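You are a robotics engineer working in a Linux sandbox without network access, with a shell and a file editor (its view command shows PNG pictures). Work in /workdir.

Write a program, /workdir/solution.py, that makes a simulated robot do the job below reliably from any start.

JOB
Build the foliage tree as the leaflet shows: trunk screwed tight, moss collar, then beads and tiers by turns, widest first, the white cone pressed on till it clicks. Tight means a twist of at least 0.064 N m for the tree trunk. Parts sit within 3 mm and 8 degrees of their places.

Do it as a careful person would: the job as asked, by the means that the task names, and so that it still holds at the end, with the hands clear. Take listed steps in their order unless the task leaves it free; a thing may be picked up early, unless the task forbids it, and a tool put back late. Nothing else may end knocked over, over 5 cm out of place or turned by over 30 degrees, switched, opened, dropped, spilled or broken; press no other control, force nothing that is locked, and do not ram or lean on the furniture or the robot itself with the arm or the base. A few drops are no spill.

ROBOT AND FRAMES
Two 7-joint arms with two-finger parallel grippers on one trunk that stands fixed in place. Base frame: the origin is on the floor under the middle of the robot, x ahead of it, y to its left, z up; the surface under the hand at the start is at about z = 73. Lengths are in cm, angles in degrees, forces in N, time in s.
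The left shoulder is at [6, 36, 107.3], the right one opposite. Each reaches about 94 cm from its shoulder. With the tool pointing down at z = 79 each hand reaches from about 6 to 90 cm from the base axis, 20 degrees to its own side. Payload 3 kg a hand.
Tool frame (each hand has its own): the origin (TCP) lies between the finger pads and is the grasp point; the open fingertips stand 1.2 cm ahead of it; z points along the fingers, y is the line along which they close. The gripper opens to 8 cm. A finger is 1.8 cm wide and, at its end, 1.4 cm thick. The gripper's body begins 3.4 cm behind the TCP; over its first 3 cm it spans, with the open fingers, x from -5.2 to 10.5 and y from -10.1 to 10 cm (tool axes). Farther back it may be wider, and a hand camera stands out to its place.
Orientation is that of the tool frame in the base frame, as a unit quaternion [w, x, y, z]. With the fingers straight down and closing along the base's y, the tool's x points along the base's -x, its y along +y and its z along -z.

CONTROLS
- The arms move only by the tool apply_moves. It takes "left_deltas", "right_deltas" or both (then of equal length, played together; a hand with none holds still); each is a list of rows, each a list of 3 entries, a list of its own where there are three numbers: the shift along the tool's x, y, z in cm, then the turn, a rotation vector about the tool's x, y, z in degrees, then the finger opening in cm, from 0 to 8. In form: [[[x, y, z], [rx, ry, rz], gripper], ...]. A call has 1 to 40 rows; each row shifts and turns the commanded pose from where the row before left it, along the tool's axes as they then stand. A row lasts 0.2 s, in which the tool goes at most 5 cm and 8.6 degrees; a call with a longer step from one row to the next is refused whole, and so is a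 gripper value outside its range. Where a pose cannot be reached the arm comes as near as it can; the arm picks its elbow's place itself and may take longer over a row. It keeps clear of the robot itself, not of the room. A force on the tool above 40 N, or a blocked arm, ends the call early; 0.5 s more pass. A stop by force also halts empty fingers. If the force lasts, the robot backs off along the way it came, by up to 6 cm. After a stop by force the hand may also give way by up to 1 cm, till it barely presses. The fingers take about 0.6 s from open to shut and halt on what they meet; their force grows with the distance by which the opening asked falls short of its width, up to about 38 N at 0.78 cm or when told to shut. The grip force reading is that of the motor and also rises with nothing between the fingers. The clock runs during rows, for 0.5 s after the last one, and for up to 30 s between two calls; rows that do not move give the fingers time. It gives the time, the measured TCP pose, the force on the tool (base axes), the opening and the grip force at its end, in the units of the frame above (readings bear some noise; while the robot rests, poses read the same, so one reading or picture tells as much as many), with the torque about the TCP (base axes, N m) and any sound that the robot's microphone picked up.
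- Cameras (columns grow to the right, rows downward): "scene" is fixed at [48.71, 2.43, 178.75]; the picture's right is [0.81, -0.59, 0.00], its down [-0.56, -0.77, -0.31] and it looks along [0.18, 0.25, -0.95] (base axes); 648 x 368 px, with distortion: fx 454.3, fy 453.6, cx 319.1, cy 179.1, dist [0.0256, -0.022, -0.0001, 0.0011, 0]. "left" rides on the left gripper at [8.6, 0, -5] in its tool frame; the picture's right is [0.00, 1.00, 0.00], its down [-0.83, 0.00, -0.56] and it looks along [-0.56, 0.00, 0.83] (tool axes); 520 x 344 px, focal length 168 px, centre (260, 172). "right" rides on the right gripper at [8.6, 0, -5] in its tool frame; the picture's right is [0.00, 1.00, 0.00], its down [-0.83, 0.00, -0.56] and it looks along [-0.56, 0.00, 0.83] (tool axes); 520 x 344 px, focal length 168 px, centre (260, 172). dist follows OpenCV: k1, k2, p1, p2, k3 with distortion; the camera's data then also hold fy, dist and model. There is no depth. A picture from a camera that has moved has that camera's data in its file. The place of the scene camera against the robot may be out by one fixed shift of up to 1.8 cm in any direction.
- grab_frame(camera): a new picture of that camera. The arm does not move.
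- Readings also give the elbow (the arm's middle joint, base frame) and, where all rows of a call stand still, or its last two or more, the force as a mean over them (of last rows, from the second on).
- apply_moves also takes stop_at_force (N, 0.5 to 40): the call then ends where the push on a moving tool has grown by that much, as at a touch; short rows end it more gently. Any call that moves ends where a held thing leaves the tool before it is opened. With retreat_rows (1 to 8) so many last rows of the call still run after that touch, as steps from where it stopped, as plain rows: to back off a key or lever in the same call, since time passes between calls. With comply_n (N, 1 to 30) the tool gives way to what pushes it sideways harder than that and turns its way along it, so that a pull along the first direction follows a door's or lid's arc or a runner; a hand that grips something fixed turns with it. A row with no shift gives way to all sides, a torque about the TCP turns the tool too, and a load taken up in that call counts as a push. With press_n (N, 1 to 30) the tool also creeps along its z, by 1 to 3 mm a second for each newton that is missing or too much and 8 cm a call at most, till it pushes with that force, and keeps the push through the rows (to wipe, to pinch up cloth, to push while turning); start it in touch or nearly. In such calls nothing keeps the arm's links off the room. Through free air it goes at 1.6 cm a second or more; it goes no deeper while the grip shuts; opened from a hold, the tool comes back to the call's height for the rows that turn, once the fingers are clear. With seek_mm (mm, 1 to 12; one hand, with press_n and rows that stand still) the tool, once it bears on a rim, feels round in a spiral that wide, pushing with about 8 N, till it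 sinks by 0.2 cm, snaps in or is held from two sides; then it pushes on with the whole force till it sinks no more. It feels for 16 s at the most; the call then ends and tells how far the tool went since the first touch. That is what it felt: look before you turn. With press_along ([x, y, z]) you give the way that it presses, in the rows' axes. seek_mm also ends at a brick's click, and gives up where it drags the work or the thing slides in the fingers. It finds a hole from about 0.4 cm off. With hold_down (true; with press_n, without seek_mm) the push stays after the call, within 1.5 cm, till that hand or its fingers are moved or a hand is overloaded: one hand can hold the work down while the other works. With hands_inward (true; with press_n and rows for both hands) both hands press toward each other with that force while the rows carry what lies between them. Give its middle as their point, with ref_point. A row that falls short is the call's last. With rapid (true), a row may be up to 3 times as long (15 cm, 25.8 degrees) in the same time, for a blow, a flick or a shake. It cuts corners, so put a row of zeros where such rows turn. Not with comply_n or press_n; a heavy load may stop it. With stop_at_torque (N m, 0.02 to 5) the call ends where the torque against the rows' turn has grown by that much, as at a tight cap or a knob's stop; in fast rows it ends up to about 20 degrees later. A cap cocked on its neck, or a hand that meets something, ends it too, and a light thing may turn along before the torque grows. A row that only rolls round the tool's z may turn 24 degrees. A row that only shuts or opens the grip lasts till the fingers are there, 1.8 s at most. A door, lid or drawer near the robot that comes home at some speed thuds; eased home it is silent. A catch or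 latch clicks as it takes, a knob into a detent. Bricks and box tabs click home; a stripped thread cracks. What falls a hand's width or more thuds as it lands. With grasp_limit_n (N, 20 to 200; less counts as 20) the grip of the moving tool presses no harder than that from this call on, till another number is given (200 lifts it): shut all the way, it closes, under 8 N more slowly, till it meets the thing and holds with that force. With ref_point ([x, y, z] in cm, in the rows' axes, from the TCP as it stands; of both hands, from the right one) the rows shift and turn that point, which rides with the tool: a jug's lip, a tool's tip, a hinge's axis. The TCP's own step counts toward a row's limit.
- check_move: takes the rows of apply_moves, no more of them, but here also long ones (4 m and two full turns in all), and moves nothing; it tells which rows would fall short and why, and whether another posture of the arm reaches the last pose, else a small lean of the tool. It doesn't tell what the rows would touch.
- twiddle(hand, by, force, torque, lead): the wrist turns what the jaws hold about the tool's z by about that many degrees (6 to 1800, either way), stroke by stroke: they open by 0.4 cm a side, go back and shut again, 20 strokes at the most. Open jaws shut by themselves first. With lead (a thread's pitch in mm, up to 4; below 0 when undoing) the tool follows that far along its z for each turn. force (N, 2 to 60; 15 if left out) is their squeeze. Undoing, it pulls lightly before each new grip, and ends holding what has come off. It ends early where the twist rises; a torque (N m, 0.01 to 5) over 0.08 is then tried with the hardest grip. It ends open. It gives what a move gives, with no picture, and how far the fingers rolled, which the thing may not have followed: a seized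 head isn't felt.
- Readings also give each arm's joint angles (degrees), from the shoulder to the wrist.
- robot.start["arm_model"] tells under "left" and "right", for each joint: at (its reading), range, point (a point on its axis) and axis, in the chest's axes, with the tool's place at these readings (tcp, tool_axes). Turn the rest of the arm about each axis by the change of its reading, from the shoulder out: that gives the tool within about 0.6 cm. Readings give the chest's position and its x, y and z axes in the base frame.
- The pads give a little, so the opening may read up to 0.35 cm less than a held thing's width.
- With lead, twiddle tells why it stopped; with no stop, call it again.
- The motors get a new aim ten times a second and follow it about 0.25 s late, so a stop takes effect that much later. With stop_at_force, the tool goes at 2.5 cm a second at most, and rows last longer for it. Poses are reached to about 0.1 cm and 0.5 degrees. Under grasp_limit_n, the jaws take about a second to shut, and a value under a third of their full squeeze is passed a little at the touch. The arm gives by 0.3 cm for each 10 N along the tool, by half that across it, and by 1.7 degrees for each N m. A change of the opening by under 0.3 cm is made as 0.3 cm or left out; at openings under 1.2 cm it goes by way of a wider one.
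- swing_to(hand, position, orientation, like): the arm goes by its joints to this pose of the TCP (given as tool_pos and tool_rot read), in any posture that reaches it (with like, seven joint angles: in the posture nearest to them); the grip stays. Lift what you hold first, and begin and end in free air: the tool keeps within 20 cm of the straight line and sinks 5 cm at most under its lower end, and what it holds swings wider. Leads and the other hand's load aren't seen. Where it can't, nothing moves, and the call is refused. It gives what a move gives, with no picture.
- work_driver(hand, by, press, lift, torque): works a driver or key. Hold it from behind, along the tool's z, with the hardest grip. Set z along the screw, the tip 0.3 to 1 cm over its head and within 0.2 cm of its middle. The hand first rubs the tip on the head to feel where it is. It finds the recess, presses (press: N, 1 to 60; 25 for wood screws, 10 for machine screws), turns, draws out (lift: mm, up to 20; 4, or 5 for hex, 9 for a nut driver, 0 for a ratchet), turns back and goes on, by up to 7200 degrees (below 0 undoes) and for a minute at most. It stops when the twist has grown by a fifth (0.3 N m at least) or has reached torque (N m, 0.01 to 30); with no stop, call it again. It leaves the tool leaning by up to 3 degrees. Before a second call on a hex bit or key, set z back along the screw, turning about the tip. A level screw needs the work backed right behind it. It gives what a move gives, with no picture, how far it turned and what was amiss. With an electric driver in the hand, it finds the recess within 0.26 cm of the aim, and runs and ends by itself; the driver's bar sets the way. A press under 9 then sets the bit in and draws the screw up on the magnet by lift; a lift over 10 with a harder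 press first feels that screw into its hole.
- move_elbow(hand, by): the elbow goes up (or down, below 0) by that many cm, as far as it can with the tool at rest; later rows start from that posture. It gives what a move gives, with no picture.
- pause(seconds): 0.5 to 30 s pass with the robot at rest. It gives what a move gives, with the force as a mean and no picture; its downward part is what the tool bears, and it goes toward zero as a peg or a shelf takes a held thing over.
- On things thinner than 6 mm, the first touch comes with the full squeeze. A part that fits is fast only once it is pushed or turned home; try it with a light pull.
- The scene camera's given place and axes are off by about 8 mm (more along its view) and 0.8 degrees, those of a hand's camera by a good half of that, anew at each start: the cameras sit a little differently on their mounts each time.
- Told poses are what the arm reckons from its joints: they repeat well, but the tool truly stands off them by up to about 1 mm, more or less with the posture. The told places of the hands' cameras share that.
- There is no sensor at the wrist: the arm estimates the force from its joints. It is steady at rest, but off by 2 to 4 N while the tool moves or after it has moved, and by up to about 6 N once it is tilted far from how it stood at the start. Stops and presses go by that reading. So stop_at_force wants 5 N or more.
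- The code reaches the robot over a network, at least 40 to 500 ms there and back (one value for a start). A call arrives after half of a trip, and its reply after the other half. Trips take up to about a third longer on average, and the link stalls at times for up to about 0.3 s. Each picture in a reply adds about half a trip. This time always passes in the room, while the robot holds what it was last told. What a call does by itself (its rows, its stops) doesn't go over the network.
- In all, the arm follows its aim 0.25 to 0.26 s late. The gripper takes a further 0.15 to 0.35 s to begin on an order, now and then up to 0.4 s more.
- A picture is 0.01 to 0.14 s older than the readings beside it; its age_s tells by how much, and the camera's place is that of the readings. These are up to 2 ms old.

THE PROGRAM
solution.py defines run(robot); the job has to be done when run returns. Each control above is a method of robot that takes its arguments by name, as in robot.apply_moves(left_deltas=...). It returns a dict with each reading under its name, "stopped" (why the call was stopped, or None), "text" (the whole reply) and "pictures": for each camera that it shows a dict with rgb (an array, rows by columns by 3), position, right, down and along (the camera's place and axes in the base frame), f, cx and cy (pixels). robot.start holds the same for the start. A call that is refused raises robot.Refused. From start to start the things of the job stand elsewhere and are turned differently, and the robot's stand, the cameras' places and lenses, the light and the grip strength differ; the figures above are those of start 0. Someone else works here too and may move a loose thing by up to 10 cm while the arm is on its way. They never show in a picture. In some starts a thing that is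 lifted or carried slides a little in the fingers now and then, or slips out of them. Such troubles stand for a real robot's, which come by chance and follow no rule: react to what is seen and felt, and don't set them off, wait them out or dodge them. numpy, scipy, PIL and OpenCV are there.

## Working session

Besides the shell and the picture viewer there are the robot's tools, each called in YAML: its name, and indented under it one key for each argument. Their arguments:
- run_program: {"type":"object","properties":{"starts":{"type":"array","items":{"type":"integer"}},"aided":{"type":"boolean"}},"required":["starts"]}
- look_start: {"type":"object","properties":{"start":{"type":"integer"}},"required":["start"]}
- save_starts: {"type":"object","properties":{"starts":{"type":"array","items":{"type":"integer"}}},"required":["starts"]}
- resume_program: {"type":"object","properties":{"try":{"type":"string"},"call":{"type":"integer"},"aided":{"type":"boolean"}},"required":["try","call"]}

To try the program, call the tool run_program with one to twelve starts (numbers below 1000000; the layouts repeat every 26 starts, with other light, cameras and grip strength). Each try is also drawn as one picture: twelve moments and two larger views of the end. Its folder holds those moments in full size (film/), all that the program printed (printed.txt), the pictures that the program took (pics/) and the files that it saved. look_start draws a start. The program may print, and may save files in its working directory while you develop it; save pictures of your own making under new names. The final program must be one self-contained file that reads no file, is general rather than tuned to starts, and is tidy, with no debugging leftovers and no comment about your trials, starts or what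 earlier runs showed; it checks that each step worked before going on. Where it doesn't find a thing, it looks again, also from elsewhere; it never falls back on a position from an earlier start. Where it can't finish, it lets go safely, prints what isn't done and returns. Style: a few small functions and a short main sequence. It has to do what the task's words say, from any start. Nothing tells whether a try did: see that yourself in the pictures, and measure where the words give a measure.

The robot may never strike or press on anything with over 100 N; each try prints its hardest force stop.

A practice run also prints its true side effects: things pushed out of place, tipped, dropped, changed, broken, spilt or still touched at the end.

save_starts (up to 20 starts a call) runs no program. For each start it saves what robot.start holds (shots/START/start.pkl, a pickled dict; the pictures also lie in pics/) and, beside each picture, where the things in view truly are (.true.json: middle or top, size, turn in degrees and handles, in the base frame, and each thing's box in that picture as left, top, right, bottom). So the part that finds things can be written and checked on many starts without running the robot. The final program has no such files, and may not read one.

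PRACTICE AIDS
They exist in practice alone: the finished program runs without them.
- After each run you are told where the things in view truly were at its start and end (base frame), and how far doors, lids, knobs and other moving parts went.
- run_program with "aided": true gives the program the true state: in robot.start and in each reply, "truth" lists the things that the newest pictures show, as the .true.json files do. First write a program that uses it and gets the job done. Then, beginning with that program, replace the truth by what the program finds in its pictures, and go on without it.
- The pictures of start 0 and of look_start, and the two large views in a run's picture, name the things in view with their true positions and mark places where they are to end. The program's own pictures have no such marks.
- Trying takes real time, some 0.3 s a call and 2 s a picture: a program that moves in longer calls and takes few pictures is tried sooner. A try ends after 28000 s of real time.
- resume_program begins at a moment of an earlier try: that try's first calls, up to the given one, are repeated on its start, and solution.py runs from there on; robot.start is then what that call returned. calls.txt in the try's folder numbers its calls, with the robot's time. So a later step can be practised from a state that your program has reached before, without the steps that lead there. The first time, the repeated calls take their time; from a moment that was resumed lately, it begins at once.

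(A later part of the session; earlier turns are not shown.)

run_program:
  starts: [0,1,2,3,4,5,113,114,115,116,117,118]
  aided: true

```text
start 0: the program ran to its end; ended at 1276 s after 563 calls; force stops 0; side effects: none; picture: runs/017_start0/film.png
truly, at the start (base frame, cm): moss collar middle [67.2, 40.0, 74.6], turned -90.0 degrees; spacer bead middle [79.7, 33.3, 74.7], turned -90.0 degrees; widest tier middle [82.7, 58.0, 75.2], turned -90.0 degrees; spacer bead middle [79.6, 27.5, 74.7], turned -90.0 degrees; wide tier middle [83.7, -3.5, 74.9], turned -90.0 degrees; spacer bead middle [79.7, 21.7, 74.7], turned -90.0 degrees; middle tier middle [81.7, 11.3, 75.2], turned -90.0 degrees; spacer bead middle [70.2, 9.0, 74.7], turned -90.0 degrees; narrow tier middle [79.7, 42.7, 74.9], turned -90.0 degrees; spacer bead middle [72.3, 3.0, 74.7], turned -90.0 degrees; narrowest tier middle [69.2, 50.0, 75.2], turned -90.0 degrees; tree trunk middle [67.7, 16.0, 81.7], turned -90.0 degrees; white cone topper middle [85.4, 30.5, 76.2], turned -90.0 degrees; concrete tree base middle [67.7, 27.5, 76.8], turned -90.0 degrees
truly, at the end (base frame, cm): moss collar middle [67.2, 40.0, 74.6], turned -90.0 degrees; spacer bead middle [64.5, -2.1, 74.7], turned -83.0 degrees; widest tier middle [82.7, 58.0, 75.2], turned -90.0 degrees; spacer bead middle [64.4, 58.0, 74.7], turned 63.0 degrees; wide tier middle [83.7, -3.5, 74.9], turned -90.0 degrees; spacer bead middle [64.4, 5.5, 74.7], turned -81.0 degrees; middle tier middle [81.7, 11.3, 75.2], turned -90.0 degrees; spacer bead middle [70.2, 9.0, 74.7], turned -90.0 degrees; narrow tier middle [79.7, 42.7, 74.9], turned -90.0 degrees; spacer bead middle [72.3, 3.0, 74.7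], turned -90.0 degrees; narrowest tier middle [69.2, 50.0, 75.2], turned -90.0 degrees; tree trunk middle [67.7, 16.0, 81.7], turned -90.0 degrees; white cone topper middle [85.5, 33.9, 76.2], turned -90.0 degrees; concrete tree base middle [67.7, 27.5, 76.8], turned -90.0 degrees
[563] Not done (): trunk, moss collar, bead, widest tier, bead, wide tier, bead, middle tier, bead, narrow tier, bead, narrowest tier, white cone.

start 1: the program ran to its end; ended at 1384 s after 568 calls; force stops 0; side effects: none; picture: runs/017_start1/film.png
truly, at the start (base frame, cm): moss collar middle [67.2, 40.0, 74.6], turned -90.0 degrees; spacer bead middle [79.7, 33.3, 74.7], turned -90.0 degrees; widest tier middle [82.7, 58.0, 75.2], turned -90.0 degrees; spacer bead middle [79.6, 27.5, 74.7], turned -90.0 degrees; wide tier middle [83.7, -3.5, 74.9], turned -90.0 degrees; spacer bead middle [79.7, 21.7, 74.7], turned -90.0 degrees; middle tier middle [81.7, 11.3, 75.2], turned -90.0 degrees; spacer bead middle [70.2, 9.0, 74.7], turned -90.0 degrees; narrow tier middle [79.7, 42.7, 74.9], turned -90.0 degrees; spacer bead middle [72.3, 3.0, 74.7], turned -90.0 degrees; narrowest tier middle [69.2, 50.0, 75.2], turned -90.0 degrees; tree trunk middle [67.7, 16.0, 81.7], turned -90.0 degrees; white cone topper middle [85.4, 30.5, 76.2], turned -90.0 degrees; concrete tree base middle [67.7, 27.5, 76.8], turned -90.0 degrees
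truly, at the end (base frame, cm): moss collar middle [67.2, 40.0, 74.6], turned -90.0 degrees; spacer bead middle [68.3, 63.7, 74.7], turned -67.0 degrees; widest tier middle [82.7, 58.0, 75.2], turned -90.0 degrees; spacer bead middle [65.1, 57.7, 74.7], turned 65.0 degrees; wide tier middle [83.7, -3.5, 74.9], turned -90.0 degrees; spacer bead middle [65.3, 3.8, 74.7], turned -165.0 degrees; middle tier middle [81.7, 11.3, 75.2], turned -90.0 degrees; spacer bead middle [70.2, 9.0, 74.7], turned -90.0 degrees; narrow tier middle [79.7, 42.7, 74.9], turned -90.0 degrees; spacer bead middle [72.3, 3.0, 74.7], turned -90.0 degrees; narrowest tier middle [69.2, 50.0, 75.2], turned -90.0 degrees; tree trunk middle [67.7, 16.0, 81.7], turned -90.0 degrees; white cone topper middle [86.2, 30.7, 76.2], turned -83.0 degrees; concrete tree base middle [67.7, 27.5, 76.8], turned -90.0 degrees
[568] Not done (): trunk, moss collar, bead, widest tier, bead, wide tier, bead, middle tier, bead, narrow tier, bead, narrowest tier, white cone.

start 2: the program ran to its end; ended at 1165 s after 545 calls; force stops 0; side effects: none; picture: runs/017_start2/film.png
truly, at the start (base frame, cm): moss collar middle [67.2, 40.0, 74.6], turned -90.0 degrees; spacer bead middle [79.7, 33.3, 74.7], turned -90.0 degrees; widest tier middle [82.7, 58.0, 75.2], turned -90.0 degrees; spacer bead middle [79.6, 27.5, 74.7], turned -90.0 degrees; wide tier middle [83.7, -3.5, 74.9], turned -90.0 degrees; spacer bead middle [79.7, 21.7, 74.7], turned -90.0 degrees; middle tier middle [81.7, 11.3, 75.2], turned -90.0 degrees; spacer bead middle [70.2, 9.0, 74.7], turned -90.0 degrees; narrow tier middle [79.7, 42.7, 74.9], turned -90.0 degrees; spacer bead middle [72.3, 3.0,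 74.7], turned -90.0 degrees; narrowest tier middle [69.2, 50.0, 75.2], turned -90.0 degrees; tree trunk middle [67.7, 16.0, 81.7], turned -90.0 degrees; white cone topper middle [85.4, 30.5, 76.2], turned -90.0 degrees
truly, at the end (base frame, cm): moss collar middle [67.2, 40.0, 74.6], turned -90.0 degrees; spacer bead middle [65.5, 65.2, 74.7], turned -42.0 degrees; widest tier middle [82.7, 58.0, 75.2], turned -90.0 degrees; spacer bead middle [65.4, 57.7, 74.7], turned -5.0 degrees; wide tier middle [83.7, -3.5, 74.9], turned -90.0 degrees; spacer bead middle [65.6, 3.7, 74.7], turned -168.0 degrees; middle tier middle [81.7, 11.3, 75.2], turned -90.0 degrees; spacer bead middle [70.2, 9.0, 74.7], turned -90.0 degrees; narrow tier middle [79.7, 42.7, 74.9], turned -90.0 degrees; spacer bead middle [72.3, 3.0, 74.7], turned -90.0 degrees; narrowest tier middle [69.2, 50.0, 75.2], turned -90.0 degrees; tree trunk middle [67.7, 16.0, 81.7], turned -90.0 degrees; white cone topper middle [86.4, 30.6, 76.2], turned -83.0 degrees; concrete tree base middle [67.7, 27.5, 76.8], turned -90.0 degrees
[74] TEST DROP bead [79.53 27.38 94.52]
[79] Setback: test drop
[90] Setback: the trunk is not in sight
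[225] TEST DROP white cone [86.46 30.55 93.  ]
[230] Setback: test drop
[259] Setback: it found no way there; nothing moved
[545] Not done (it found no way there; nothing moved): trunk, moss collar, bead, widest tier, bead, wide tier, bead, middle tier, bead, narrow tier, bead, narrowest tier, white cone.

start 3: the program ran to its end; ended at 1248 s after 562 calls; force stops 0; side effects: none; picture: runs/017_start3/film.png
truly, at the start (base frame, cm): moss collar middle [67.2, 40.0, 74.6], turned -90.0 degrees; spacer bead middle [79.7, 33.3, 74.7], turned -90.0 degrees; widest tier middle [82.7, 58.0, 75.2], turned -90.0 degrees; spacer bead middle [79.6, 27.5, 74.7], turned -90.0 degrees; wide tier middle [83.7, -3.5, 74.9], turned -90.0 degrees; spacer bead middle [79.7, 21.7, 74.7], turned -90.0 degrees; middle tier middle [81.7, 11.3, 75.2], turned -90.0 degrees; spacer bead middle [70.2, 9.0, 74.7], turned -90.0 degrees; narrow tier middle [79.7, 42.7, 74.9], turned -90.0 degrees; spacer bead middle [72.3, 3.0, 74.7], turned -90.0 degrees; narrowest tier middle [69.2, 50.0, 75.2], turned -90.0 degrees; tree trunk middle [67.7, 16.0, 81.7], turned -90.0 degrees; white cone topper middle [85.4, 30.5, 76.2], turned -90.0 degrees; concrete tree base middle [67.7, 27.5, 76.8], turned -90.0 degrees; tree board middle [76.2, 27.5, 75.0], turned -90.0 degrees
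truly, at the end (base frame, cm): moss collar middle [67.2, 40.0, 74.6], turned -90.0 degrees; spacer bead middle [68.0, 64.0, 74.7], turned -67.0 degrees; widest tier middle [82.7, 58.0, 75.2], turned -90.0 degrees; spacer bead middle [65.0, 58.0, 74.7], turned -150.0 degrees; wide tier middle [83.7, -3.5, 74.9], turned -90.0 degrees; spacer bead middle [65.1, 4.0, 74.7], turned -173.0 degrees; middle tier middle [81.7, 11.3, 75.2], turned -90.0 degrees; spacer bead middle [70.2, 9.0, 74.7], turned -90.0 degrees; narrow tier middle [79.7, 42.7, 74.9], turned -90.0 degrees; spacer bead middle [72.3, 3.0, 74.7], turned -90.0 degrees; narrowest tier middle [69.2, 50.0, 75.2], turned -90.0 degrees; tree trunk middle [67.7, 16.0, 81.7], turned -90.0 degrees; white cone topper middle [86.0, 31.0, 76.2], turned -72.0 degrees; concrete tree base middle [67.7, 27.5, 76.8], turned -90.0 degrees
[562] Not done (): trunk, moss collar, bead, widest tier, bead, wide tier, bead, middle tier, bead, narrow tier, bead, narrowest tier, white cone.

start 4: the program ran to its end; ended at 1306 s after 555 calls; force stops 0; side effects: none; picture: runs/017_start4/film.png
truly, at the start (base frame, cm): moss collar middle [67.2, 40.0, 74.6], turned -90.0 degrees; spacer bead middle [79.7, 33.3, 74.7], turned -90.0 degrees; widest tier middle [82.7, 58.0, 75.2], turned -90.0 degrees; spacer bead middle [79.6, 27.5, 74.7], turned -90.0 degrees; wide tier middle [83.7, -3.5, 74.9], turned -90.0 degrees; spacer bead middle [79.7, 21.7, 74.7], turned -90.0 degrees; middle tier middle [81.7, 11.3, 75.2], turned -90.0 degrees; spacer bead middle [70.2, 9.0, 74.7], turned -90.0 degrees; narrow tier middle [79.7, 42.7, 74.9], turned -90.0 degrees; spacer bead middle [72.3, 3.0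, 74.7], turned -90.0 degrees; narrowest tier middle [69.2, 50.0, 75.2], turned -90.0 degrees; tree trunk middle [67.7, 16.0, 81.7], turned -90.0 degrees; white cone topper middle [85.4, 30.5, 76.2], turned -90.0 degrees; concrete tree base middle [67.7, 27.5, 76.8], turned -90.0 degrees; tree board middle [76.2, 27.5, 75.0], turned -90.0 degrees
truly, at the end (base frame, cm): moss collar middle [67.2, 40.0, 74.6], turned -90.0 degrees; spacer bead middle [85.6, 22.4, 74.7], turned -70.0 degrees; widest tier middle [82.7, 58.0, 75.2], turned -90.0 degrees; spacer bead middle [66.0, 58.6, 74.7], turned 56.0 degrees; wide tier middle [83.7, -3.5, 74.9], turned -90.0 degrees; spacer bead middle [66.1, 0.1, 74.7], turned -131.0 degrees; middle tier middle [81.7, 11.3, 75.2], turned -90.0 degrees; spacer bead middle [70.2, 9.0, 74.7], turned -90.0 degrees; narrow tier middle [79.7, 42.7, 74.9], turned -90.0 degrees; spacer bead middle [72.3, 3.0, 74.7], turned -90.0 degrees; narrowest tier middle [69.2, 50.0, 75.2], turned -90.0 degrees; tree trunk middle [67.7, 16.0, 81.7], turned -90.0 degrees; white cone topper middle [85.4, 30.5, 76.2], turned -90.0 degrees; concrete tree base middle [67.7, 27.5, 76.8], turned -90.0 degrees
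[555] Not done (): trunk, moss collar, bead, widest tier, bead, wide tier, bead, middle tier, bead, narrow tier, bead, narrowest tier, white cone.

start 5: the program ran to its end; ended at 1115 s after 512 calls; force stops 0; side effects: none; picture: runs/017_start5/film.png
truly, at the start (base frame, cm): moss collar middle [67.2, 40.0, 74.6], turned -90.0 degrees; spacer bead middle [79.7, 33.3, 74.7], turned -90.0 degrees; widest tier middle [82.7, 58.0, 75.2], turned -90.0 degrees; spacer bead middle [79.6, 27.5, 74.7], turned -90.0 degrees; wide tier middle [83.7, -3.5, 74.9], turned -90.0 degrees; spacer bead middle [79.7, 21.7, 74.7], turned -90.0 degrees; middle tier middle [81.7, 11.3, 75.2], turned -90.0 degrees; spacer bead middle [70.2, 9.0, 74.7], turned -90.0 degrees; narrow tier middle [79.7, 42.7, 74.9], turned -90.0 degrees; spacer bead middle [72.3, 3.0, 74.7], turned -90.0 degrees; narrowest tier middle [69.2, 50.0, 75.2], turned -90.0 degrees; tree trunk middle [67.7, 16.0, 81.7], turned -90.0 degrees; white cone topper middle [85.4, 30.5, 76.2], turned -90.0 degrees; concrete tree base middle [67.7, 27.5, 76.8], turned -90.0 degrees; tree board middle [76.2, 27.5, 75.0], turned -90.0 degrees
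truly, at the end (base frame, cm): moss collar middle [67.2, 40.0, 74.6], turned -90.0 degrees; spacer bead middle [65.3, -3.0, 74.7], turned -65.0 degrees; widest tier middle [82.7, 58.0, 75.2], turned -90.0 degrees; spacer bead middle [64.9, 4.2, 74.7], turned -77.0 degrees; wide tier middle [83.7, -3.5, 74.9], turned -90.0 degrees; spacer bead middle [86.4, 23.6, 74.7], turned -71.0 degrees; middle tier middle [81.7, 11.3, 75.2], turned -90.0 degrees; spacer bead middle [70.2, 9.0, 74.7], turned -90.0 degrees; narrow tier middle [79.7, 42.7, 74.9], turned -90.0 degrees; spacer bead middle [72.3, 3.0, 74.7], turned -90.0 degrees; narrowest tier middle [69.2, 50.0, 75.2], turned -90.0 degrees; tree trunk middle [67.7, 16.0, 81.7], turned -90.0 degrees; white cone topper middle [85.4, 30.5, 76.2], turned -90.0 degrees; concrete tree base middle [67.7, 27.5, 76.8], turned -90.0 degrees
[76] TEST DROP bead [65.24  4.36 97.5 ]
[81] Setback: test drop
[92] Setback: the tree's base is not in sight
[287] Setback: the bead has gone from its place
[299] Setback: the tree's base is not in sight
[512] Not done (the tree's base is not in sight): trunk, moss collar, bead, widest tier, bead, wide tier, bead, middle tier, bead, narrow tier, bead, narrowest tier, white cone.

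start 113: the program ran to its end; ended at 1382 s after 564 calls; force stops 0; side effects: none; picture: runs/017_start113/film.png
truly, at the start (base frame, cm): moss collar middle [67.2, 40.0, 74.6], turned -90.0 degrees; spacer bead middle [79.7, 33.3, 74.7], turned -90.0 degrees; widest tier middle [82.7, 58.0, 75.2], turned -90.0 degrees; spacer bead middle [79.6, 27.5, 74.7], turned -90.0 degrees; wide tier middle [83.7, -3.5, 74.9], turned -90.0 degrees; spacer bead middle [79.7, 21.7, 74.7], turned -90.0 degrees; middle tier middle [81.7, 11.3, 75.2], turned -90.0 degrees; spacer bead middle [70.2, 9.0, 74.7], turned -90.0 degrees; narrow tier middle [79.7, 42.7, 74.9], turned -90.0 degrees; spacer bead middle [72.3, 3.0, 74.7], turned -90.0 degrees; narrowest tier middle [69.2, 50.0, 75.2], turned -90.0 degrees; tree trunk middle [67.7, 16.0, 81.7], turned -90.0 degrees; white cone topper middle [85.4, 30.5, 76.2], turned -90.0 degrees; concrete tree base middle [67.7, 27.5, 76.8], turned -90.0 degrees
truly, at the end (base frame, cm): moss collar middle [67.2, 40.0, 74.6], turned -90.0 degrees; spacer bead middle [67.8, 63.2, 74.7], turned -55.0 degrees; widest tier middle [82.7, 58.0, 75.2], turned -90.0 degrees; spacer bead middle [64.8, 57.2, 74.7], turned 66.0 degrees; wide tier middle [83.7, -3.5, 74.9], turned -90.0 degrees; spacer bead middle [64.8, 4.7, 74.7], turned -168.0 degrees; middle tier middle [81.7, 11.3, 75.2], turned -90.0 degrees; spacer bead middle [70.2, 9.0, 74.7], turned -90.0 degrees; narrow tier middle [79.7, 42.7, 74.9], turned -90.0 degrees; spacer bead middle [72.3, 3.0, 74.7], turned -90.0 degrees; narrowest tier middle [69.2, 50.0, 75.2], turned -90.0 degrees; tree trunk middle [67.7, 16.0, 81.7], turned -90.0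 degrees; white cone topper middle [85.8, 31.7, 76.2], turned -75.0 degrees; concrete tree base middle [67.7, 27.5, 76.8], turned -90.0 degrees
[564] Not done (): trunk, moss collar, bead, widest tier, bead, wide tier, bead, middle tier, bead, narrow tier, bead, narrowest tier, white cone.

start 114: the program ran to its end; ended at 1282 s after 564 calls; force stops 0; side effects: none; picture: runs/017_start114/film.png
truly, at the start (base frame, cm): moss collar middle [67.2, 40.0, 74.6], turned -90.0 degrees; spacer bead middle [79.7, 33.3, 74.7], turned -90.0 degrees; widest tier middle [82.7, 58.0, 75.2], turned -90.0 degrees; spacer bead middle [79.6, 27.5, 74.7], turned -90.0 degrees; wide tier middle [83.7, -3.5, 74.9], turned -90.0 degrees; spacer bead middle [79.7, 21.7, 74.7], turned -90.0 degrees; middle tier middle [81.7, 11.3, 75.2], turned -90.0 degrees; spacer bead middle [70.2, 9.0, 74.7], turned -90.0 degrees; narrow tier middle [79.7, 42.7, 74.9], turned -90.0 degrees; spacer bead middle [72.3, 3.0, 74.7], turned -90.0 degrees; narrowest tier middle [69.2, 50.0, 75.2], turned -90.0 degrees; tree trunk middle [67.7, 16.0, 81.7], turned -90.0 degrees; white cone topper middle [85.4, 30.5, 76.2], turned -90.0 degrees; concrete tree base middle [67.7, 27.5, 76.8], turned -90.0 degrees; tree board middle [76.2, 27.5, 75.0], turned -90.0 degrees
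truly, at the end (base frame, cm): moss collar middle [67.2, 40.0, 74.6], turned -90.0 degrees; spacer bead middle [65.2, -2.9, 74.7], turned -42.0 degrees; widest tier middle [82.7, 58.0, 75.2], turned -90.0 degrees; spacer bead middle [65.2, 58.5, 74.7], turned -150.0 degrees; wide tier middle [83.7, -3.5, 74.9], turned -90.0 degrees; spacer bead middle [65.1, 4.5, 74.7], turned -165.0 degrees; middle tier middle [81.7, 11.3, 75.2], turned -90.0 degrees; spacer bead middle [70.2, 9.0, 74.7], turned -90.0 degrees; narrow tier middle [79.7, 42.7, 74.9], turned -90.0 degrees; spacer bead middle [72.3, 3.0, 74.7], turned -90.0 degrees; narrowest tier middle [69.2, 50.0, 75.2], turned -90.0 degrees; tree trunk middle [67.7, 16.0, 81.7], turned -90.0 degrees; white cone topper middle [86.2, 30.1, 76.2], turned -83.0 degrees; concrete tree base middle [67.7, 27.5, 76.8], turned -90.0 degrees
[564] Not done (): trunk, moss collar, bead, widest tier, bead, wide tier, bead, middle tier, bead, narrow tier, bead, narrowest tier, white cone.

start 115: the program ran to its end; ended at 1104 s after 503 calls; force stops 0; side effects: none; picture: runs/017_start115/film.png
truly, at the start (base frame, cm): moss collar middle [67.2, 40.0, 74.6], turned -90.0 degrees; spacer bead middle [79.7, 33.3, 74.7], turned -90.0 degrees; widest tier middle [82.7, 58.0, 75.2], turned -90.0 degrees; spacer bead middle [79.6, 27.5, 74.7], turned -90.0 degrees; wide tier middle [83.7, -3.5, 74.9], turned -90.0 degrees; spacer bead middle [79.7, 21.7, 74.7], turned -90.0 degrees; middle tier middle [81.7, 11.3, 75.2], turned -90.0 degrees; spacer bead middle [70.2, 9.0, 74.7], turned -90.0 degrees; narrow tier middle [79.7, 42.7, 74.9], turned -90.0 degrees; spacer bead middle [72.3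, 3.0, 74.7], turned -90.0 degrees; narrowest tier middle [69.2, 50.0, 75.2], turned -90.0 degrees; tree trunk middle [67.7, 16.0, 81.7], turned -90.0 degrees; white cone topper middle [85.4, 30.5, 76.2], turned -90.0 degrees; concrete tree base middle [67.7, 27.5, 76.8], turned -90.0 degrees
truly, at the end (base frame, cm): moss collar middle [67.2, 40.0, 74.6], turned -90.0 degrees; spacer bead middle [85.4, 22.1, 74.7], turned -115.0 degrees; widest tier middle [82.7, 58.0, 75.2], turned -90.0 degrees; spacer bead middle [66.1, 0.9, 74.7], turned -50.0 degrees; wide tier middle [83.7, -3.5, 74.9], turned -90.0 degrees; spacer bead middle [66.0, 58.0, 74.7], turned -56.0 degrees; middle tier middle [81.7, 11.3, 75.2], turned -90.0 degrees; spacer bead middle [70.2, 9.0, 74.7], turned -90.0 degrees; narrow tier middle [79.7, 42.7, 74.9], turned -90.0 degrees; spacer bead middle [72.3, 3.0, 74.7], turned -90.0 degrees; narrowest tier middle [69.2, 50.0, 75.2], turned -90.0 degrees; tree trunk middle [67.7, 16.0, 81.7], turned -90.0 degrees; white cone topper middle [85.4, 30.5, 76.2], turned -90.0 degrees; concrete tree base middle [67.7, 27.5, 76.8], turned -90.0 degrees
[143] Setback: stopped in row 7 (left hand): the held thing left the tool; the commanded pose is now the measured one
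[154] Setback: the trunk is not in sight
[320] Setback: stopped in row 3 (left hand): the held thing left the tool; the commanded pose is now the measured one
[331] Setback: the trunk is not in sight
[499] Setback: stopped in row 1 (left hand): the held thing left the tool; the commanded pose is now the measured one
[503] Not done (stopped in row 1 (left hand): the held thing left the tool; the commanded pose is now the measured one): trunk, moss collar, bead, widest tier, bead, wide tier, bead, middle tier, bead, narrow tier, bead, narrowest tier, white cone.

start 116: the program ran to its end; ended at 1904 s after 912 calls; force stops 0; side effects: none; picture: runs/017_start116/film.png
truly, at the start (base frame, cm): moss collar middle [67.2, 40.0, 74.6], turned -90.0 degrees; spacer bead middle [79.7, 33.3, 74.7], turned -90.0 degrees; widest tier middle [82.7, 58.0, 75.2], turned -90.0 degrees; spacer bead middle [79.6, 27.5, 74.7], turned -90.0 degrees; wide tier middle [83.7, -3.5, 74.9], turned -90.0 degrees; spacer bead middle [79.7, 21.7, 74.7], turned -90.0 degrees; middle tier middle [81.7, 11.3, 75.2], turned -90.0 degrees; spacer bead middle [70.2, 9.0, 74.7], turned -90.0 degrees; narrow tier middle [79.7, 42.7, 74.9], turned -90.0 degrees; spacer bead middle [72.3, 3.0, 74.7], turned -90.0 degrees; narrowest tier middle [69.2, 50.0, 75.2], turned -90.0 degrees; tree trunk middle [67.7, 16.0, 81.7], turned -90.0 degrees; white cone topper middle [85.4, 30.5, 76.2], turned -90.0 degrees; concrete tree base middle [67.7, 27.5, 76.8], turned -90.0 degrees; tree board middle [76.2, 27.5, 75.0], turned -90.0 degrees
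truly, at the end (base frame, cm): moss collar middle [67.6, 27.5, 78.6], turned 161.0 degrees; widest tier middle [67.6, 27.5, 80.5], turned -114.0 degrees; wide tier middle [67.6, 27.5, 83.4], turned -19.0 degrees; middle tier middle [67.6, 27.5, 85.7], turned -68.0 degrees; narrow tier middle [67.5, 27.5, 88.6], turned 159.0 degrees; narrowest tier middle [67.6, 27.5, 90.9], turned -114.0 degrees; white cone topper middle [67.6, 27.5, 94.4], turned -113.0 degrees; concrete tree base middle [67.6, 27.5, 76.8], turned -96.0 degrees
[476] Setback: stopped in row 5 (left hand): the held thing left the tool; the commanded pose is now the measured one
[505] Setback: the tree's base is not in sight
[912] The tree is built.

start 117: the program ran to its end; ended at 1484 s after 562 calls; force stops 0; side effects: none; picture: runs/017_start117/film.png
truly, at the start (base frame, cm): moss collar middle [67.2, 40.0, 74.6], turned -90.0 degrees; spacer bead middle [79.7, 33.3, 74.7], turned -90.0 degrees; widest tier middle [82.7, 58.0, 75.2], turned -90.0 degrees; spacer bead middle [79.6, 27.5, 74.7], turned -90.0 degrees; wide tier middle [83.7, -3.5, 74.9], turned -90.0 degrees; spacer bead middle [79.7, 21.7, 74.7], turned -90.0 degrees; middle tier middle [81.7, 11.3, 75.2], turned -90.0 degrees; spacer bead middle [70.2, 9.0, 74.7], turned -90.0 degrees; narrow tier middle [79.7, 42.7, 74.9], turned -90.0 degrees; spacer bead middle [72.3, 3.0, 74.7], turned -90.0 degrees; narrowest tier middle [69.2, 50.0, 75.2], turned -90.0 degrees; tree trunk middle [67.7, 16.0, 81.7], turned -90.0 degrees; white cone topper middle [85.4, 30.5, 76.2], turned -90.0 degrees; concrete tree base middle [67.7, 27.5, 76.8], turned -90.0 degrees
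truly, at the end (base frame, cm): moss collar middle [67.2, 40.0, 74.6], turned -90.0 degrees; spacer bead middle [85.8, 22.6, 74.7], turned -47.0 degrees; widest tier middle [82.7, 58.0, 75.2], turned -90.0 degrees; spacer bead middle [66.1, -1.2, 74.7], turned -90.0 degrees; wide tier middle [83.7, -3.5, 74.9], turned -90.0 degrees; spacer bead middle [66.2, 58.8, 74.7], turned -66.0 degrees; middle tier middle [81.7, 11.3, 75.2], turned -90.0 degrees; spacer bead middle [70.2, 9.0, 74.7], turned -90.0 degrees; narrow tier middle [79.7, 42.7, 74.9], turned -90.0 degrees; spacer bead middle [72.3, 3.0, 74.7], turned -90.0 degrees; narrowest tier middle [69.2, 50.0, 75.2], turned -90.0 degrees; tree trunk middle [67.7, 16.0, 81.7], turned -90.0 degrees; white cone topper middle [85.4, 30.5, 76.2], turned -90.0 degrees; concrete tree base middle [67.7, 27.5, 76.8], turned -90.0 degrees
[562] Not done (): trunk, moss collar, bead, widest tier, bead, wide tier, bead, middle tier, bead, narrow tier, bead, narrowest tier, white cone.

start 118: the program ran to its end; ended at 1268 s after 572 calls; force stops 1, the hardest at 40 N; side effects: none; picture: runs/017_start118/film.png
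truly, at the start (base frame, cm): moss collar middle [67.2, 40.0, 74.6], turned -90.0 degrees; spacer bead middle [79.7, 33.3, 74.7], turned -90.0 degrees; widest tier middle [82.7, 58.0, 75.2], turned -90.0 degrees; spacer bead middle [79.6, 27.5, 74.7], turned -90.0 degrees; wide tier middle [83.7, -3.5, 74.9], turned -90.0 degrees; spacer bead middle [79.7, 21.7, 74.7], turned -90.0 degrees; middle tier middle [81.7, 11.3, 75.2], turned -90.0 degrees; spacer bead middle [70.2, 9.0, 74.7], turned -90.0 degrees; narrow tier middle [79.7, 42.7, 74.9], turned -90.0 degrees; spacer bead middle [72.3, 3.0, 74.7], turned -90.0 degrees; narrowest tier middle [69.2, 50.0, 75.2], turned -90.0 degrees; tree trunk middle [67.7, 16.0, 81.7], turned -90.0 degrees; white cone topper middle [85.4, 30.5, 76.2], turned -90.0 degrees; concrete tree base middle [67.7, 27.5, 76.8], turned -90.0 degrees; tree board middle [76.2, 27.5, 75.0], turned -90.0 degrees
truly, at the end (base frame, cm): moss collar middle [67.2, 40.0, 74.6], turned -90.0 degrees; spacer bead middle [65.2, -3.1, 74.7], turned -42.0 degrees; widest tier middle [82.7, 58.0, 75.2], turned -90.0 degrees; spacer bead middle [65.2, 58.4, 74.7], turned -150.0 degrees; wide tier middle [83.7, -3.5, 74.9], turned -90.0 degrees; spacer bead middle [65.4, 4.4, 74.7], turned -179.0 degrees; middle tier middle [81.7, 11.3, 75.2], turned -90.0 degrees; spacer bead middle [70.2, 9.0, 74.7], turned -90.0 degrees; narrow tier middle [79.7, 42.7, 74.9], turned -90.0 degrees; spacer bead middle [72.3, 3.0, 74.7], turned -90.0 degrees; narrowest tier middle [69.2, 50.0, 75.2], turned -90.0 degrees; tree trunk middle [67.7, 16.0, 81.7], turned -90.0 degrees; white cone topper middle [86.1, 31.4, 76.2], turned -74.0 degrees; concrete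 tree base middle [67.7, 27.5, 76.8], turned -90.0 degrees
[572] Not done (): trunk, moss collar, bead, widest tier, bead, wide tier, bead, middle tier, bead, narrow tier, bead, narrowest tier, white cone.
```

```bash
cd /workdir; cat dev/n.sh; grep -E "CHOOSE|PRINT|SURVEY" runs/017_start113/notes.txt | cut -c1-260 | head -70
```

```text
#!/bin/bash
# n.sh RUN from to [all]
f=$(ls -d /workdir/runs/*$1*|tail -1)/notes.txt
awk -v a=${2:-0} -v b=${3:-99999} -v all=${4:-0} '/^  #/{n=substr($1,2)+0} n>=a&&n<=b{ if ($0 ~ /^  #/ && !all && $0 !~ /stopped|heard|REFUSED/) next; print}' $f | sed 's/(left hand): the force on the tool changed by as muc/touch/; s/ q \[[^]]*\] stopped/ stopped/' | cut -c1-${W:-230}
SURVEY done=0 pic4 base(67.6,27.9):0.89 trunk(67.6,15.9):0.57 widest ti(82.4,56.9):0.55 wide tier(82.9,-2.1):0.62 middle ti(80.9,11.9):0.51 narrow ti(79.1,42.4):0.47 narrowest(69.4,49.9):0.63 moss coll(67.1,40.1):0.84 bead(79.4,27.6):0.63 bead(71.6,3.6):0.63 b
SURVEY done=0 pic15 base(67.9,27.9):0.87 trunk(67.9,15.6):0.61 widest ti(82.1,57.4):0.55 wide tier(83.6,-2.6):0.62 middle ti(81.4,11.6):0.50 narrow ti(79.4,42.6):0.49 narrowest(69.4,49.9):0.64 moss coll(67.1,40.1):0.87 bead(79.6,21.6):0.66 bead(72.1,3.1):0.65 
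CHOOSE bead [79.73 21.72 74.15] -> [64.79  4.72 74.15] room 1.9 z [-0.09  0.15 -0.98] q [ 15.  51.  -4.  46.  -4.  90. -48.]
SURVEY done=0 pic21 base(67.9,27.6):0.87 trunk(67.9,15.6):0.59 widest ti(82.1,57.4):0.55 wide tier(83.6,-2.9):0.63 middle ti(81.4,11.6):0.54 narrow ti(79.6,42.4):0.48 narrowest(69.6,49.9):0.64 moss coll(67.1,40.1):0.87 bead(79.6,27.6):0.65 bead(72.1,3.1):0.64 
CHOOSE bead [79.67 27.47 74.15] -> [64.79 57.22 74.15] room 3.0 z [ 0.17 -0.04 -0.98] q [  -9.   33.   20.   82.  -12.   57. -179.]
SURVEY done=0 pic27 base(67.9,27.6):0.86 trunk(67.6,15.9):0.59 widest ti(82.6,57.4):0.55 wide tier(83.1,-2.6):0.63 middle ti(81.4,11.6):0.52 narrow ti(79.4,42.6):0.48 narrowest(69.4,49.9):0.66 moss coll(67.1,40.1):0.87 bead(72.1,3.1):0.65 bead(64.9,4.9):0.64 b
CHOOSE bead [79.71 33.3  74.15] -> [67.79 63.22 74.15] room 3.5 z [ 0.17  0.   -0.98] q [   2.   30.   -0.   84.   -0.   56. -178.]
SURVEY done=0 pic33 base(67.9,27.6):0.86 trunk(67.9,15.6):0.61 widest ti(82.1,57.4):0.53 wide tier(83.1,-2.9):0.63 middle ti(81.4,11.6):0.52 narrow ti(79.1,42.6):0.50 narrowest(69.1,50.1):0.62 moss coll(67.1,40.1):0.88 bead(72.1,3.1):0.64 bead(64.9,4.9):0.64 b
CHOOSE white cone [85.49 30.46 74.15] -> [85.79 31.72 74.15] room 4.0 z [ 0.33 -0.07 -0.94] q [ -10.   39.   19.   75.  -12.   48. -183.]
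SURVEY done=0 pic39 base(67.9,27.6):0.86 trunk(67.9,15.6):0.59 widest ti(82.1,57.4):0.55 wide tier(83.1,-2.9):0.62 middle ti(81.6,11.4):0.50 narrow ti(79.4,42.4):0.49 narrowest(69.4,49.9):0.64 moss coll(67.1,40.1):0.87 bead(72.1,3.1):0.65 bead(64.9,4.6):0.61 b
CHOOSE white cone [85.96 31.7  74.15] -> [85.79 31.72 74.15] room 3.4 z [ 0.34  0.   -0.94] q [   4.   39.   -1.   74.   -1.   47. -176.]
SURVEY done=0 pic45 base(67.9,27.9):0.86 trunk(67.9,15.6):0.58 widest ti(82.1,57.4):0.54 wide tier(83.1,-2.6):0.62 middle ti(81.4,11.6):0.50 narrow ti(79.4,42.4):0.47 narrowest(69.4,49.9):0.65 moss coll(67.1,40.1):0.87 bead(64.9,4.6):0.69 bead(72.1,3.1):0.68 b
CHOOSE white cone [85.95 31.69 74.15] -> [85.79 31.72 74.15] room 3.4 z [ 0.34  0.   -0.94] q [   4.   39.   -1.   74.   -1.   47. -176.]
SURVEY done=0 pic51 base(67.9,27.6):0.86 trunk(67.6,15.9):0.57 widest ti(82.1,57.4):0.55 wide tier(83.4,-2.9):0.63 middle ti(81.4,11.6):0.50 narrow ti(79.4,42.4):0.48 narrowest(69.4,50.1):0.64 moss coll(67.1,40.1):0.87 bead(72.1,3.1):0.66 bead(64.9,4.6):0.59 b
CHOOSE white cone [85.91 31.78 74.15] -> [85.79 31.72 74.15] room 3.4 z [ 0.34  0.   -0.94] q [   4.   38.   -1.   75.   -1.   47. -176.]
SURVEY done=0 pic57 base(67.9,27.6):0.86 trunk(67.6,15.6):0.58 widest ti(82.4,57.1):0.56 wide tier(83.1,-2.9):0.62 middle ti(81.4,11.6):0.53 narrow ti(79.6,42.4):0.48 narrowest(69.4,49.9):0.66 moss coll(67.1,40.1):0.86 bead(64.9,4.6):0.74 bead(72.1,3.1):0.66 b
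CHOOSE white cone [85.87 31.69 74.15] -> [85.79 31.72 74.15] room 3.3 z [ 0.34  0.   -0.94] q [   4.   38.   -1.   75.   -1.   47. -176.]
SURVEY done=0 pic63 base(67.9,27.6):0.86 trunk(67.9,15.6):0.58 widest ti(82.4,57.4):0.55 wide tier(83.4,-2.9):0.63 middle ti(81.4,11.6):0.51 narrow ti(79.1,42.4):0.48 narrowest(69.4,49.9):0.66 moss coll(67.1,40.1):0.87 bead(64.9,4.9):0.66 bead(72.1,3.1):0.64 b
CHOOSE white cone [85.78 31.73 74.15] -> [85.79 31.72 74.15] room 3.4 z [ 0.34  0.   -0.94] q [   4.   38.   -1.   75.   -1.   47. -176.]
SURVEY done=0 pic69 base(67.9,27.6):0.87 trunk(67.9,15.6):0.58 widest ti(82.6,57.6):0.56 wide tier(83.1,-2.9):0.62 middle ti(81.4,11.6):0.53 narrow ti(79.1,42.4):0.47 narrowest(69.1,50.1):0.63 moss coll(67.1,40.1):0.86 bead(72.1,3.1):0.69 bead(64.9,4.9):0.66 b
CHOOSE white cone [85.84 31.71 74.15] -> [85.79 31.72 74.15] room 3.3 z [ 0.34  0.   -0.94] q [   4.   38.   -1.   75.   -1.   47. -176.]
SURVEY done=0 pic75 base(67.9,27.9):0.86 trunk(67.9,15.6):0.60 widest ti(82.6,57.6):0.54 wide tier(83.1,-2.6):0.63 middle ti(81.4,11.6):0.51 narrow ti(79.4,42.4):0.48 narrowest(69.4,50.1):0.65 moss coll(67.1,40.1):0.87 bead(64.9,4.9):0.67 bead(72.1,3.1):0.66 b
CHOOSE white cone [85.69 31.8  74.15] -> [85.79 31.72 74.15] room 3.3 z [ 0.34  0.   -0.94] q [   4.   38.   -1.   75.   -1.   47. -176.]
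SURVEY done=0 pic81 base(67.9,27.9):0.86 trunk(67.9,15.6):0.58 widest ti(82.6,57.4):0.55 wide tier(83.6,-2.6):0.63 middle ti(81.4,11.6):0.52 narrow ti(79.1,42.6):0.48 narrowest(69.4,49.9):0.66 moss coll(67.1,40.1):0.87 bead(64.9,4.6):0.67 bead(72.1,3.1):0.64 b
CHOOSE white cone [85.91 31.74 74.15] -> [85.79 31.72 74.15] room 3.4 z [ 0.34  0.   -0.94] q [   4.   38.   -1.   74.   -1.   47. -176.]
SURVEY done=0 pic87 base(67.9,27.9):0.85 trunk(67.9,15.6):0.58 widest ti(82.6,57.4):0.55 wide tier(83.1,-2.6):0.62 middle ti(81.4,11.6):0.50 narrow ti(79.4,42.4):0.48 narrowest(69.4,49.9):0.65 moss coll(67.1,40.1):0.87 bead(72.1,3.1):0.68 bead(64.9,4.9):0.61 b
CHOOSE white cone [85.86 31.6  74.15] -> [85.79 31.72 74.15] room 3.3 z [ 0.34  0.   -0.94] q [   4.   38.   -1.   75.   -1.   47. -176.]
SURVEY done=0 pic93 base(67.6,27.6):0.86 trunk(67.6,15.6):0.59 widest ti(82.4,57.1):0.54 wide tier(83.1,-2.6):0.63 middle ti(81.4,11.6):0.53 narrow ti(79.4,42.6):0.49 narrowest(69.1,49.9):0.64 moss coll(67.1,40.1):0.87 bead(72.1,3.1):0.72 bead(64.9,4.6):0.66 b
CHOOSE white cone [85.66 31.67 74.15] -> [85.79 31.72 74.15] room 3.3 z [ 0.34  0.   -0.94] q [   4.   38.   -1.   75.   -1.   47. -176.]
SURVEY done=0 pic99 base(67.9,27.9):0.87 trunk(67.9,15.6):0.58 widest ti(82.6,57.4):0.56 wide tier(83.4,-2.9):0.63 middle ti(81.4,11.6):0.54 narrow ti(79.4,42.6):0.48 narrowest(69.4,49.9):0.65 moss coll(67.1,40.1):0.87 bead(72.1,3.1):0.69 bead(64.9,4.9):0.65 b
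CHOOSE white cone [85.7  31.75 74.15] -> [85.79 31.72 74.15] room 3.4 z [ 0.34  0.   -0.94] q [   4.   38.   -1.   75.   -1.   47. -176.]
PRINT Not done (): trunk, moss collar, bead, widest tier, bead, wide tier, bead, middle tier, bead, narrow tier, bead, narrowest tier, white cone.
```

```bash
cd /workdir && grep -n -B6 -A6 -E "above 40|40 N|overload|blocked" runs/017_start118/notes.txt | cut -c1-260 | head -60; cat dev/rep.py
```

```text
import pickle,glob,cv2,numpy as np,sys,types
sys.path.insert(0,'/workdir/dev')
from logs import show
from scipy.spatial.transform import Rotation
np.set_printoptions(precision=2,suppress=True,linewidth=200)
S=types.ModuleType('S'); sys.modules['S']=S
exec(compile(''.join(open(f).read() for f in sorted(glob.glob('/workdir/src/[a-d]_*.py'))),'S','exec'),S.__dict__)
NAMES = {"moss collar": "moss collar", "spacer bead": "bead", "white cone topper": "white cone", "tree trunk": "trunk", "concrete tree base": "base",
          **{k + " tier": k + " tier" for k in ("widest", "wide", "middle", "narrow", "narrowest")}}
KINDS={k.name:k for k in (S.BASE,)+S.ORDER}
def load(run):
    d=pickle.load(open(sorted(glob.glob(f'/workdir/runs/*{run}*/log.pkl'))[-1],'rb'))
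    for e in d['log']:
        e['pic']['rgb']=cv2.imdecode(e['pic']['rgb'],cv2.IMREAD_COLOR)
        h=e['cam']
        e['pos']=np.array(e['state'][h+'_tool_pos']); e['rot']=Rotation.from_quat(np.roll(e['state'][h+'_tool_rot'],-1)).as_matrix(); e['gap']=e['state'][h+'_finger_gap']
        e['things']=[dict(kind=NAMES[t['name']],p=np.array(t['centre']),tilt=t['tilt'],z=t['foot_top_z'],yaw=t['yaw']) for t in e['truth'] or [] if t['name'] in NAMES]
    return d
def view(e,mount=None): return S.View(e['pic'],e['pos'],e['rot'],e['mount'] if mount is None else mount)
PAL=np.array([(230,200,150),(120,100,80),(60,110,200),(150,255,0),(0,120,0),(0,220,200),(170,170,170),(130,50,0),(255,200,0),(255,0,255),(255,255,255)],np.uint8)
def draw(rgb,v,part,col=(255,0,0),sc=1):
    off,lev,w=S.strokes(part,v.eye)
    px=v.project(part.foot+lev*(part.ends[1]-part.foot)+off)
    for l,ww in zip(px,w):
        for a,b,x in zip(l[:-1],l[1:],ww):
            if x>0: cv2.circle(rgb,tuple(int(round(c*16)) for c in ((a+b)/2+0.5)*sc-0.5),12,col,-1,cv2.LINE_AA,4)
    return rgb
def zoom(e,v,parts,half=60,sc=3,cols=((255,0,0),(0,0,255),(255,255,0))):
    im=cv2.resize(e['pic']['rgb'],None,fx=sc,fy=sc,interpolation=cv2.INTER_CUBIC)
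    for p,c in zip(parts,cols): draw(im,v,p,c,sc)
    c=(v.project(parts[0].ends.mean(0))*sc).astype(int)
    im=cv2.copyMakeBorder(im,*[half*sc]*4,cv2.BORDER_CONSTANT)
    return im[max(c[1],0):c[1]+2*half*sc,max(c[0],0):c[0]+2*half*sc]
def fake_job(d,e):
    st=pickle.load(open('/workdir/shots/1/start.pkl','rb'))
    st={**st,**d['start']}
    r=types.SimpleNamespace(start={**pickle.load(open('/workdir/shots/1/start.pkl','rb'))})
    j=S.Job(r); j.arm.state=e['state']; j.arm.mount=e['mount']; j.floor=e['floor']; j.done=e['done']
    j.middle,j.half=np.array([76.2,27.5,0]),np.array([16,41.]); 
    n=0.45*S.UP-0.89*j.ahead; j.wall=np.r_[n,-n@(j.middle+(j.half[0]+2)*j.ahead+(j.floor-1)*S.UP)]
    return j
def wood_of(e):
    v=view(e); g=S.chart((76.2,27.5),(15,40),74.1); t=v.read(v.tone,g)
    m=(np.linalg.norm((t-S.WOOD)*[1,1,.3],axis=2)<0.33)&(v.read(v.open,g)>.9)
    return np.median(t[m],0)
def survey(d,i,verbose=True):
    L=d['log']; j=fake_job(d,L[i]); j.wood=wood_of(L[1]); it=iter(L[i-2:i+1])
    if j.done: j.base=np.array([67.7,27.5]); j.holder=[(67.7,16,3,77.1)]
    j.look_down=lambda m: view(next(it))
    sp=j.spot; out=[]
    def spot(k,*a,**kw):
        r=sp(k,*a,**kw); out.append(f'{k.name[:9]}({r[0][0]:.1f},{r[0][1]:.1f}):{r[1]:.2f}'); return r
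    j.spot=spot; j.survey()
    if verbose: print(*out)
    return j
def old(run):
    """views of an 011 run, with the mount solved from the low views"""
    import logs
    L=logs.load(run); H=[e for e in L if e['cam']=='left']
    e=H[0]; p=e['pic']
    m0=np.r_[(p['position']-e['pos'])@e['rot'],Rotation.from_matrix(e['rot'].T@np.transpose([p[a] for a in ('right','down','along')])).as_rotvec()]
    for e in H:
        e['mount']=m0
        for t in e['things']: t['kind']={'collar':'moss collar','topper':'white cone','widest':'widest tier','wide':'wide tier','middle':'middle tier','narrow':'narrow tier','narrowest':'narrowest tier'}.get(t['kind'],t['kind'])
    low=[e for e in H if e['tag'].startswith('low')]
    c=[t for t in low[0]['things'] if t['kind']=='moss collar'][0]
    m,w=S.solve_mount([view(e) for e in low],S.Part.at(S.COLLAR,np.r_[c['p'][:2],74.1]),m0)
    for e in H: e['mount']=m
    return H,w
```

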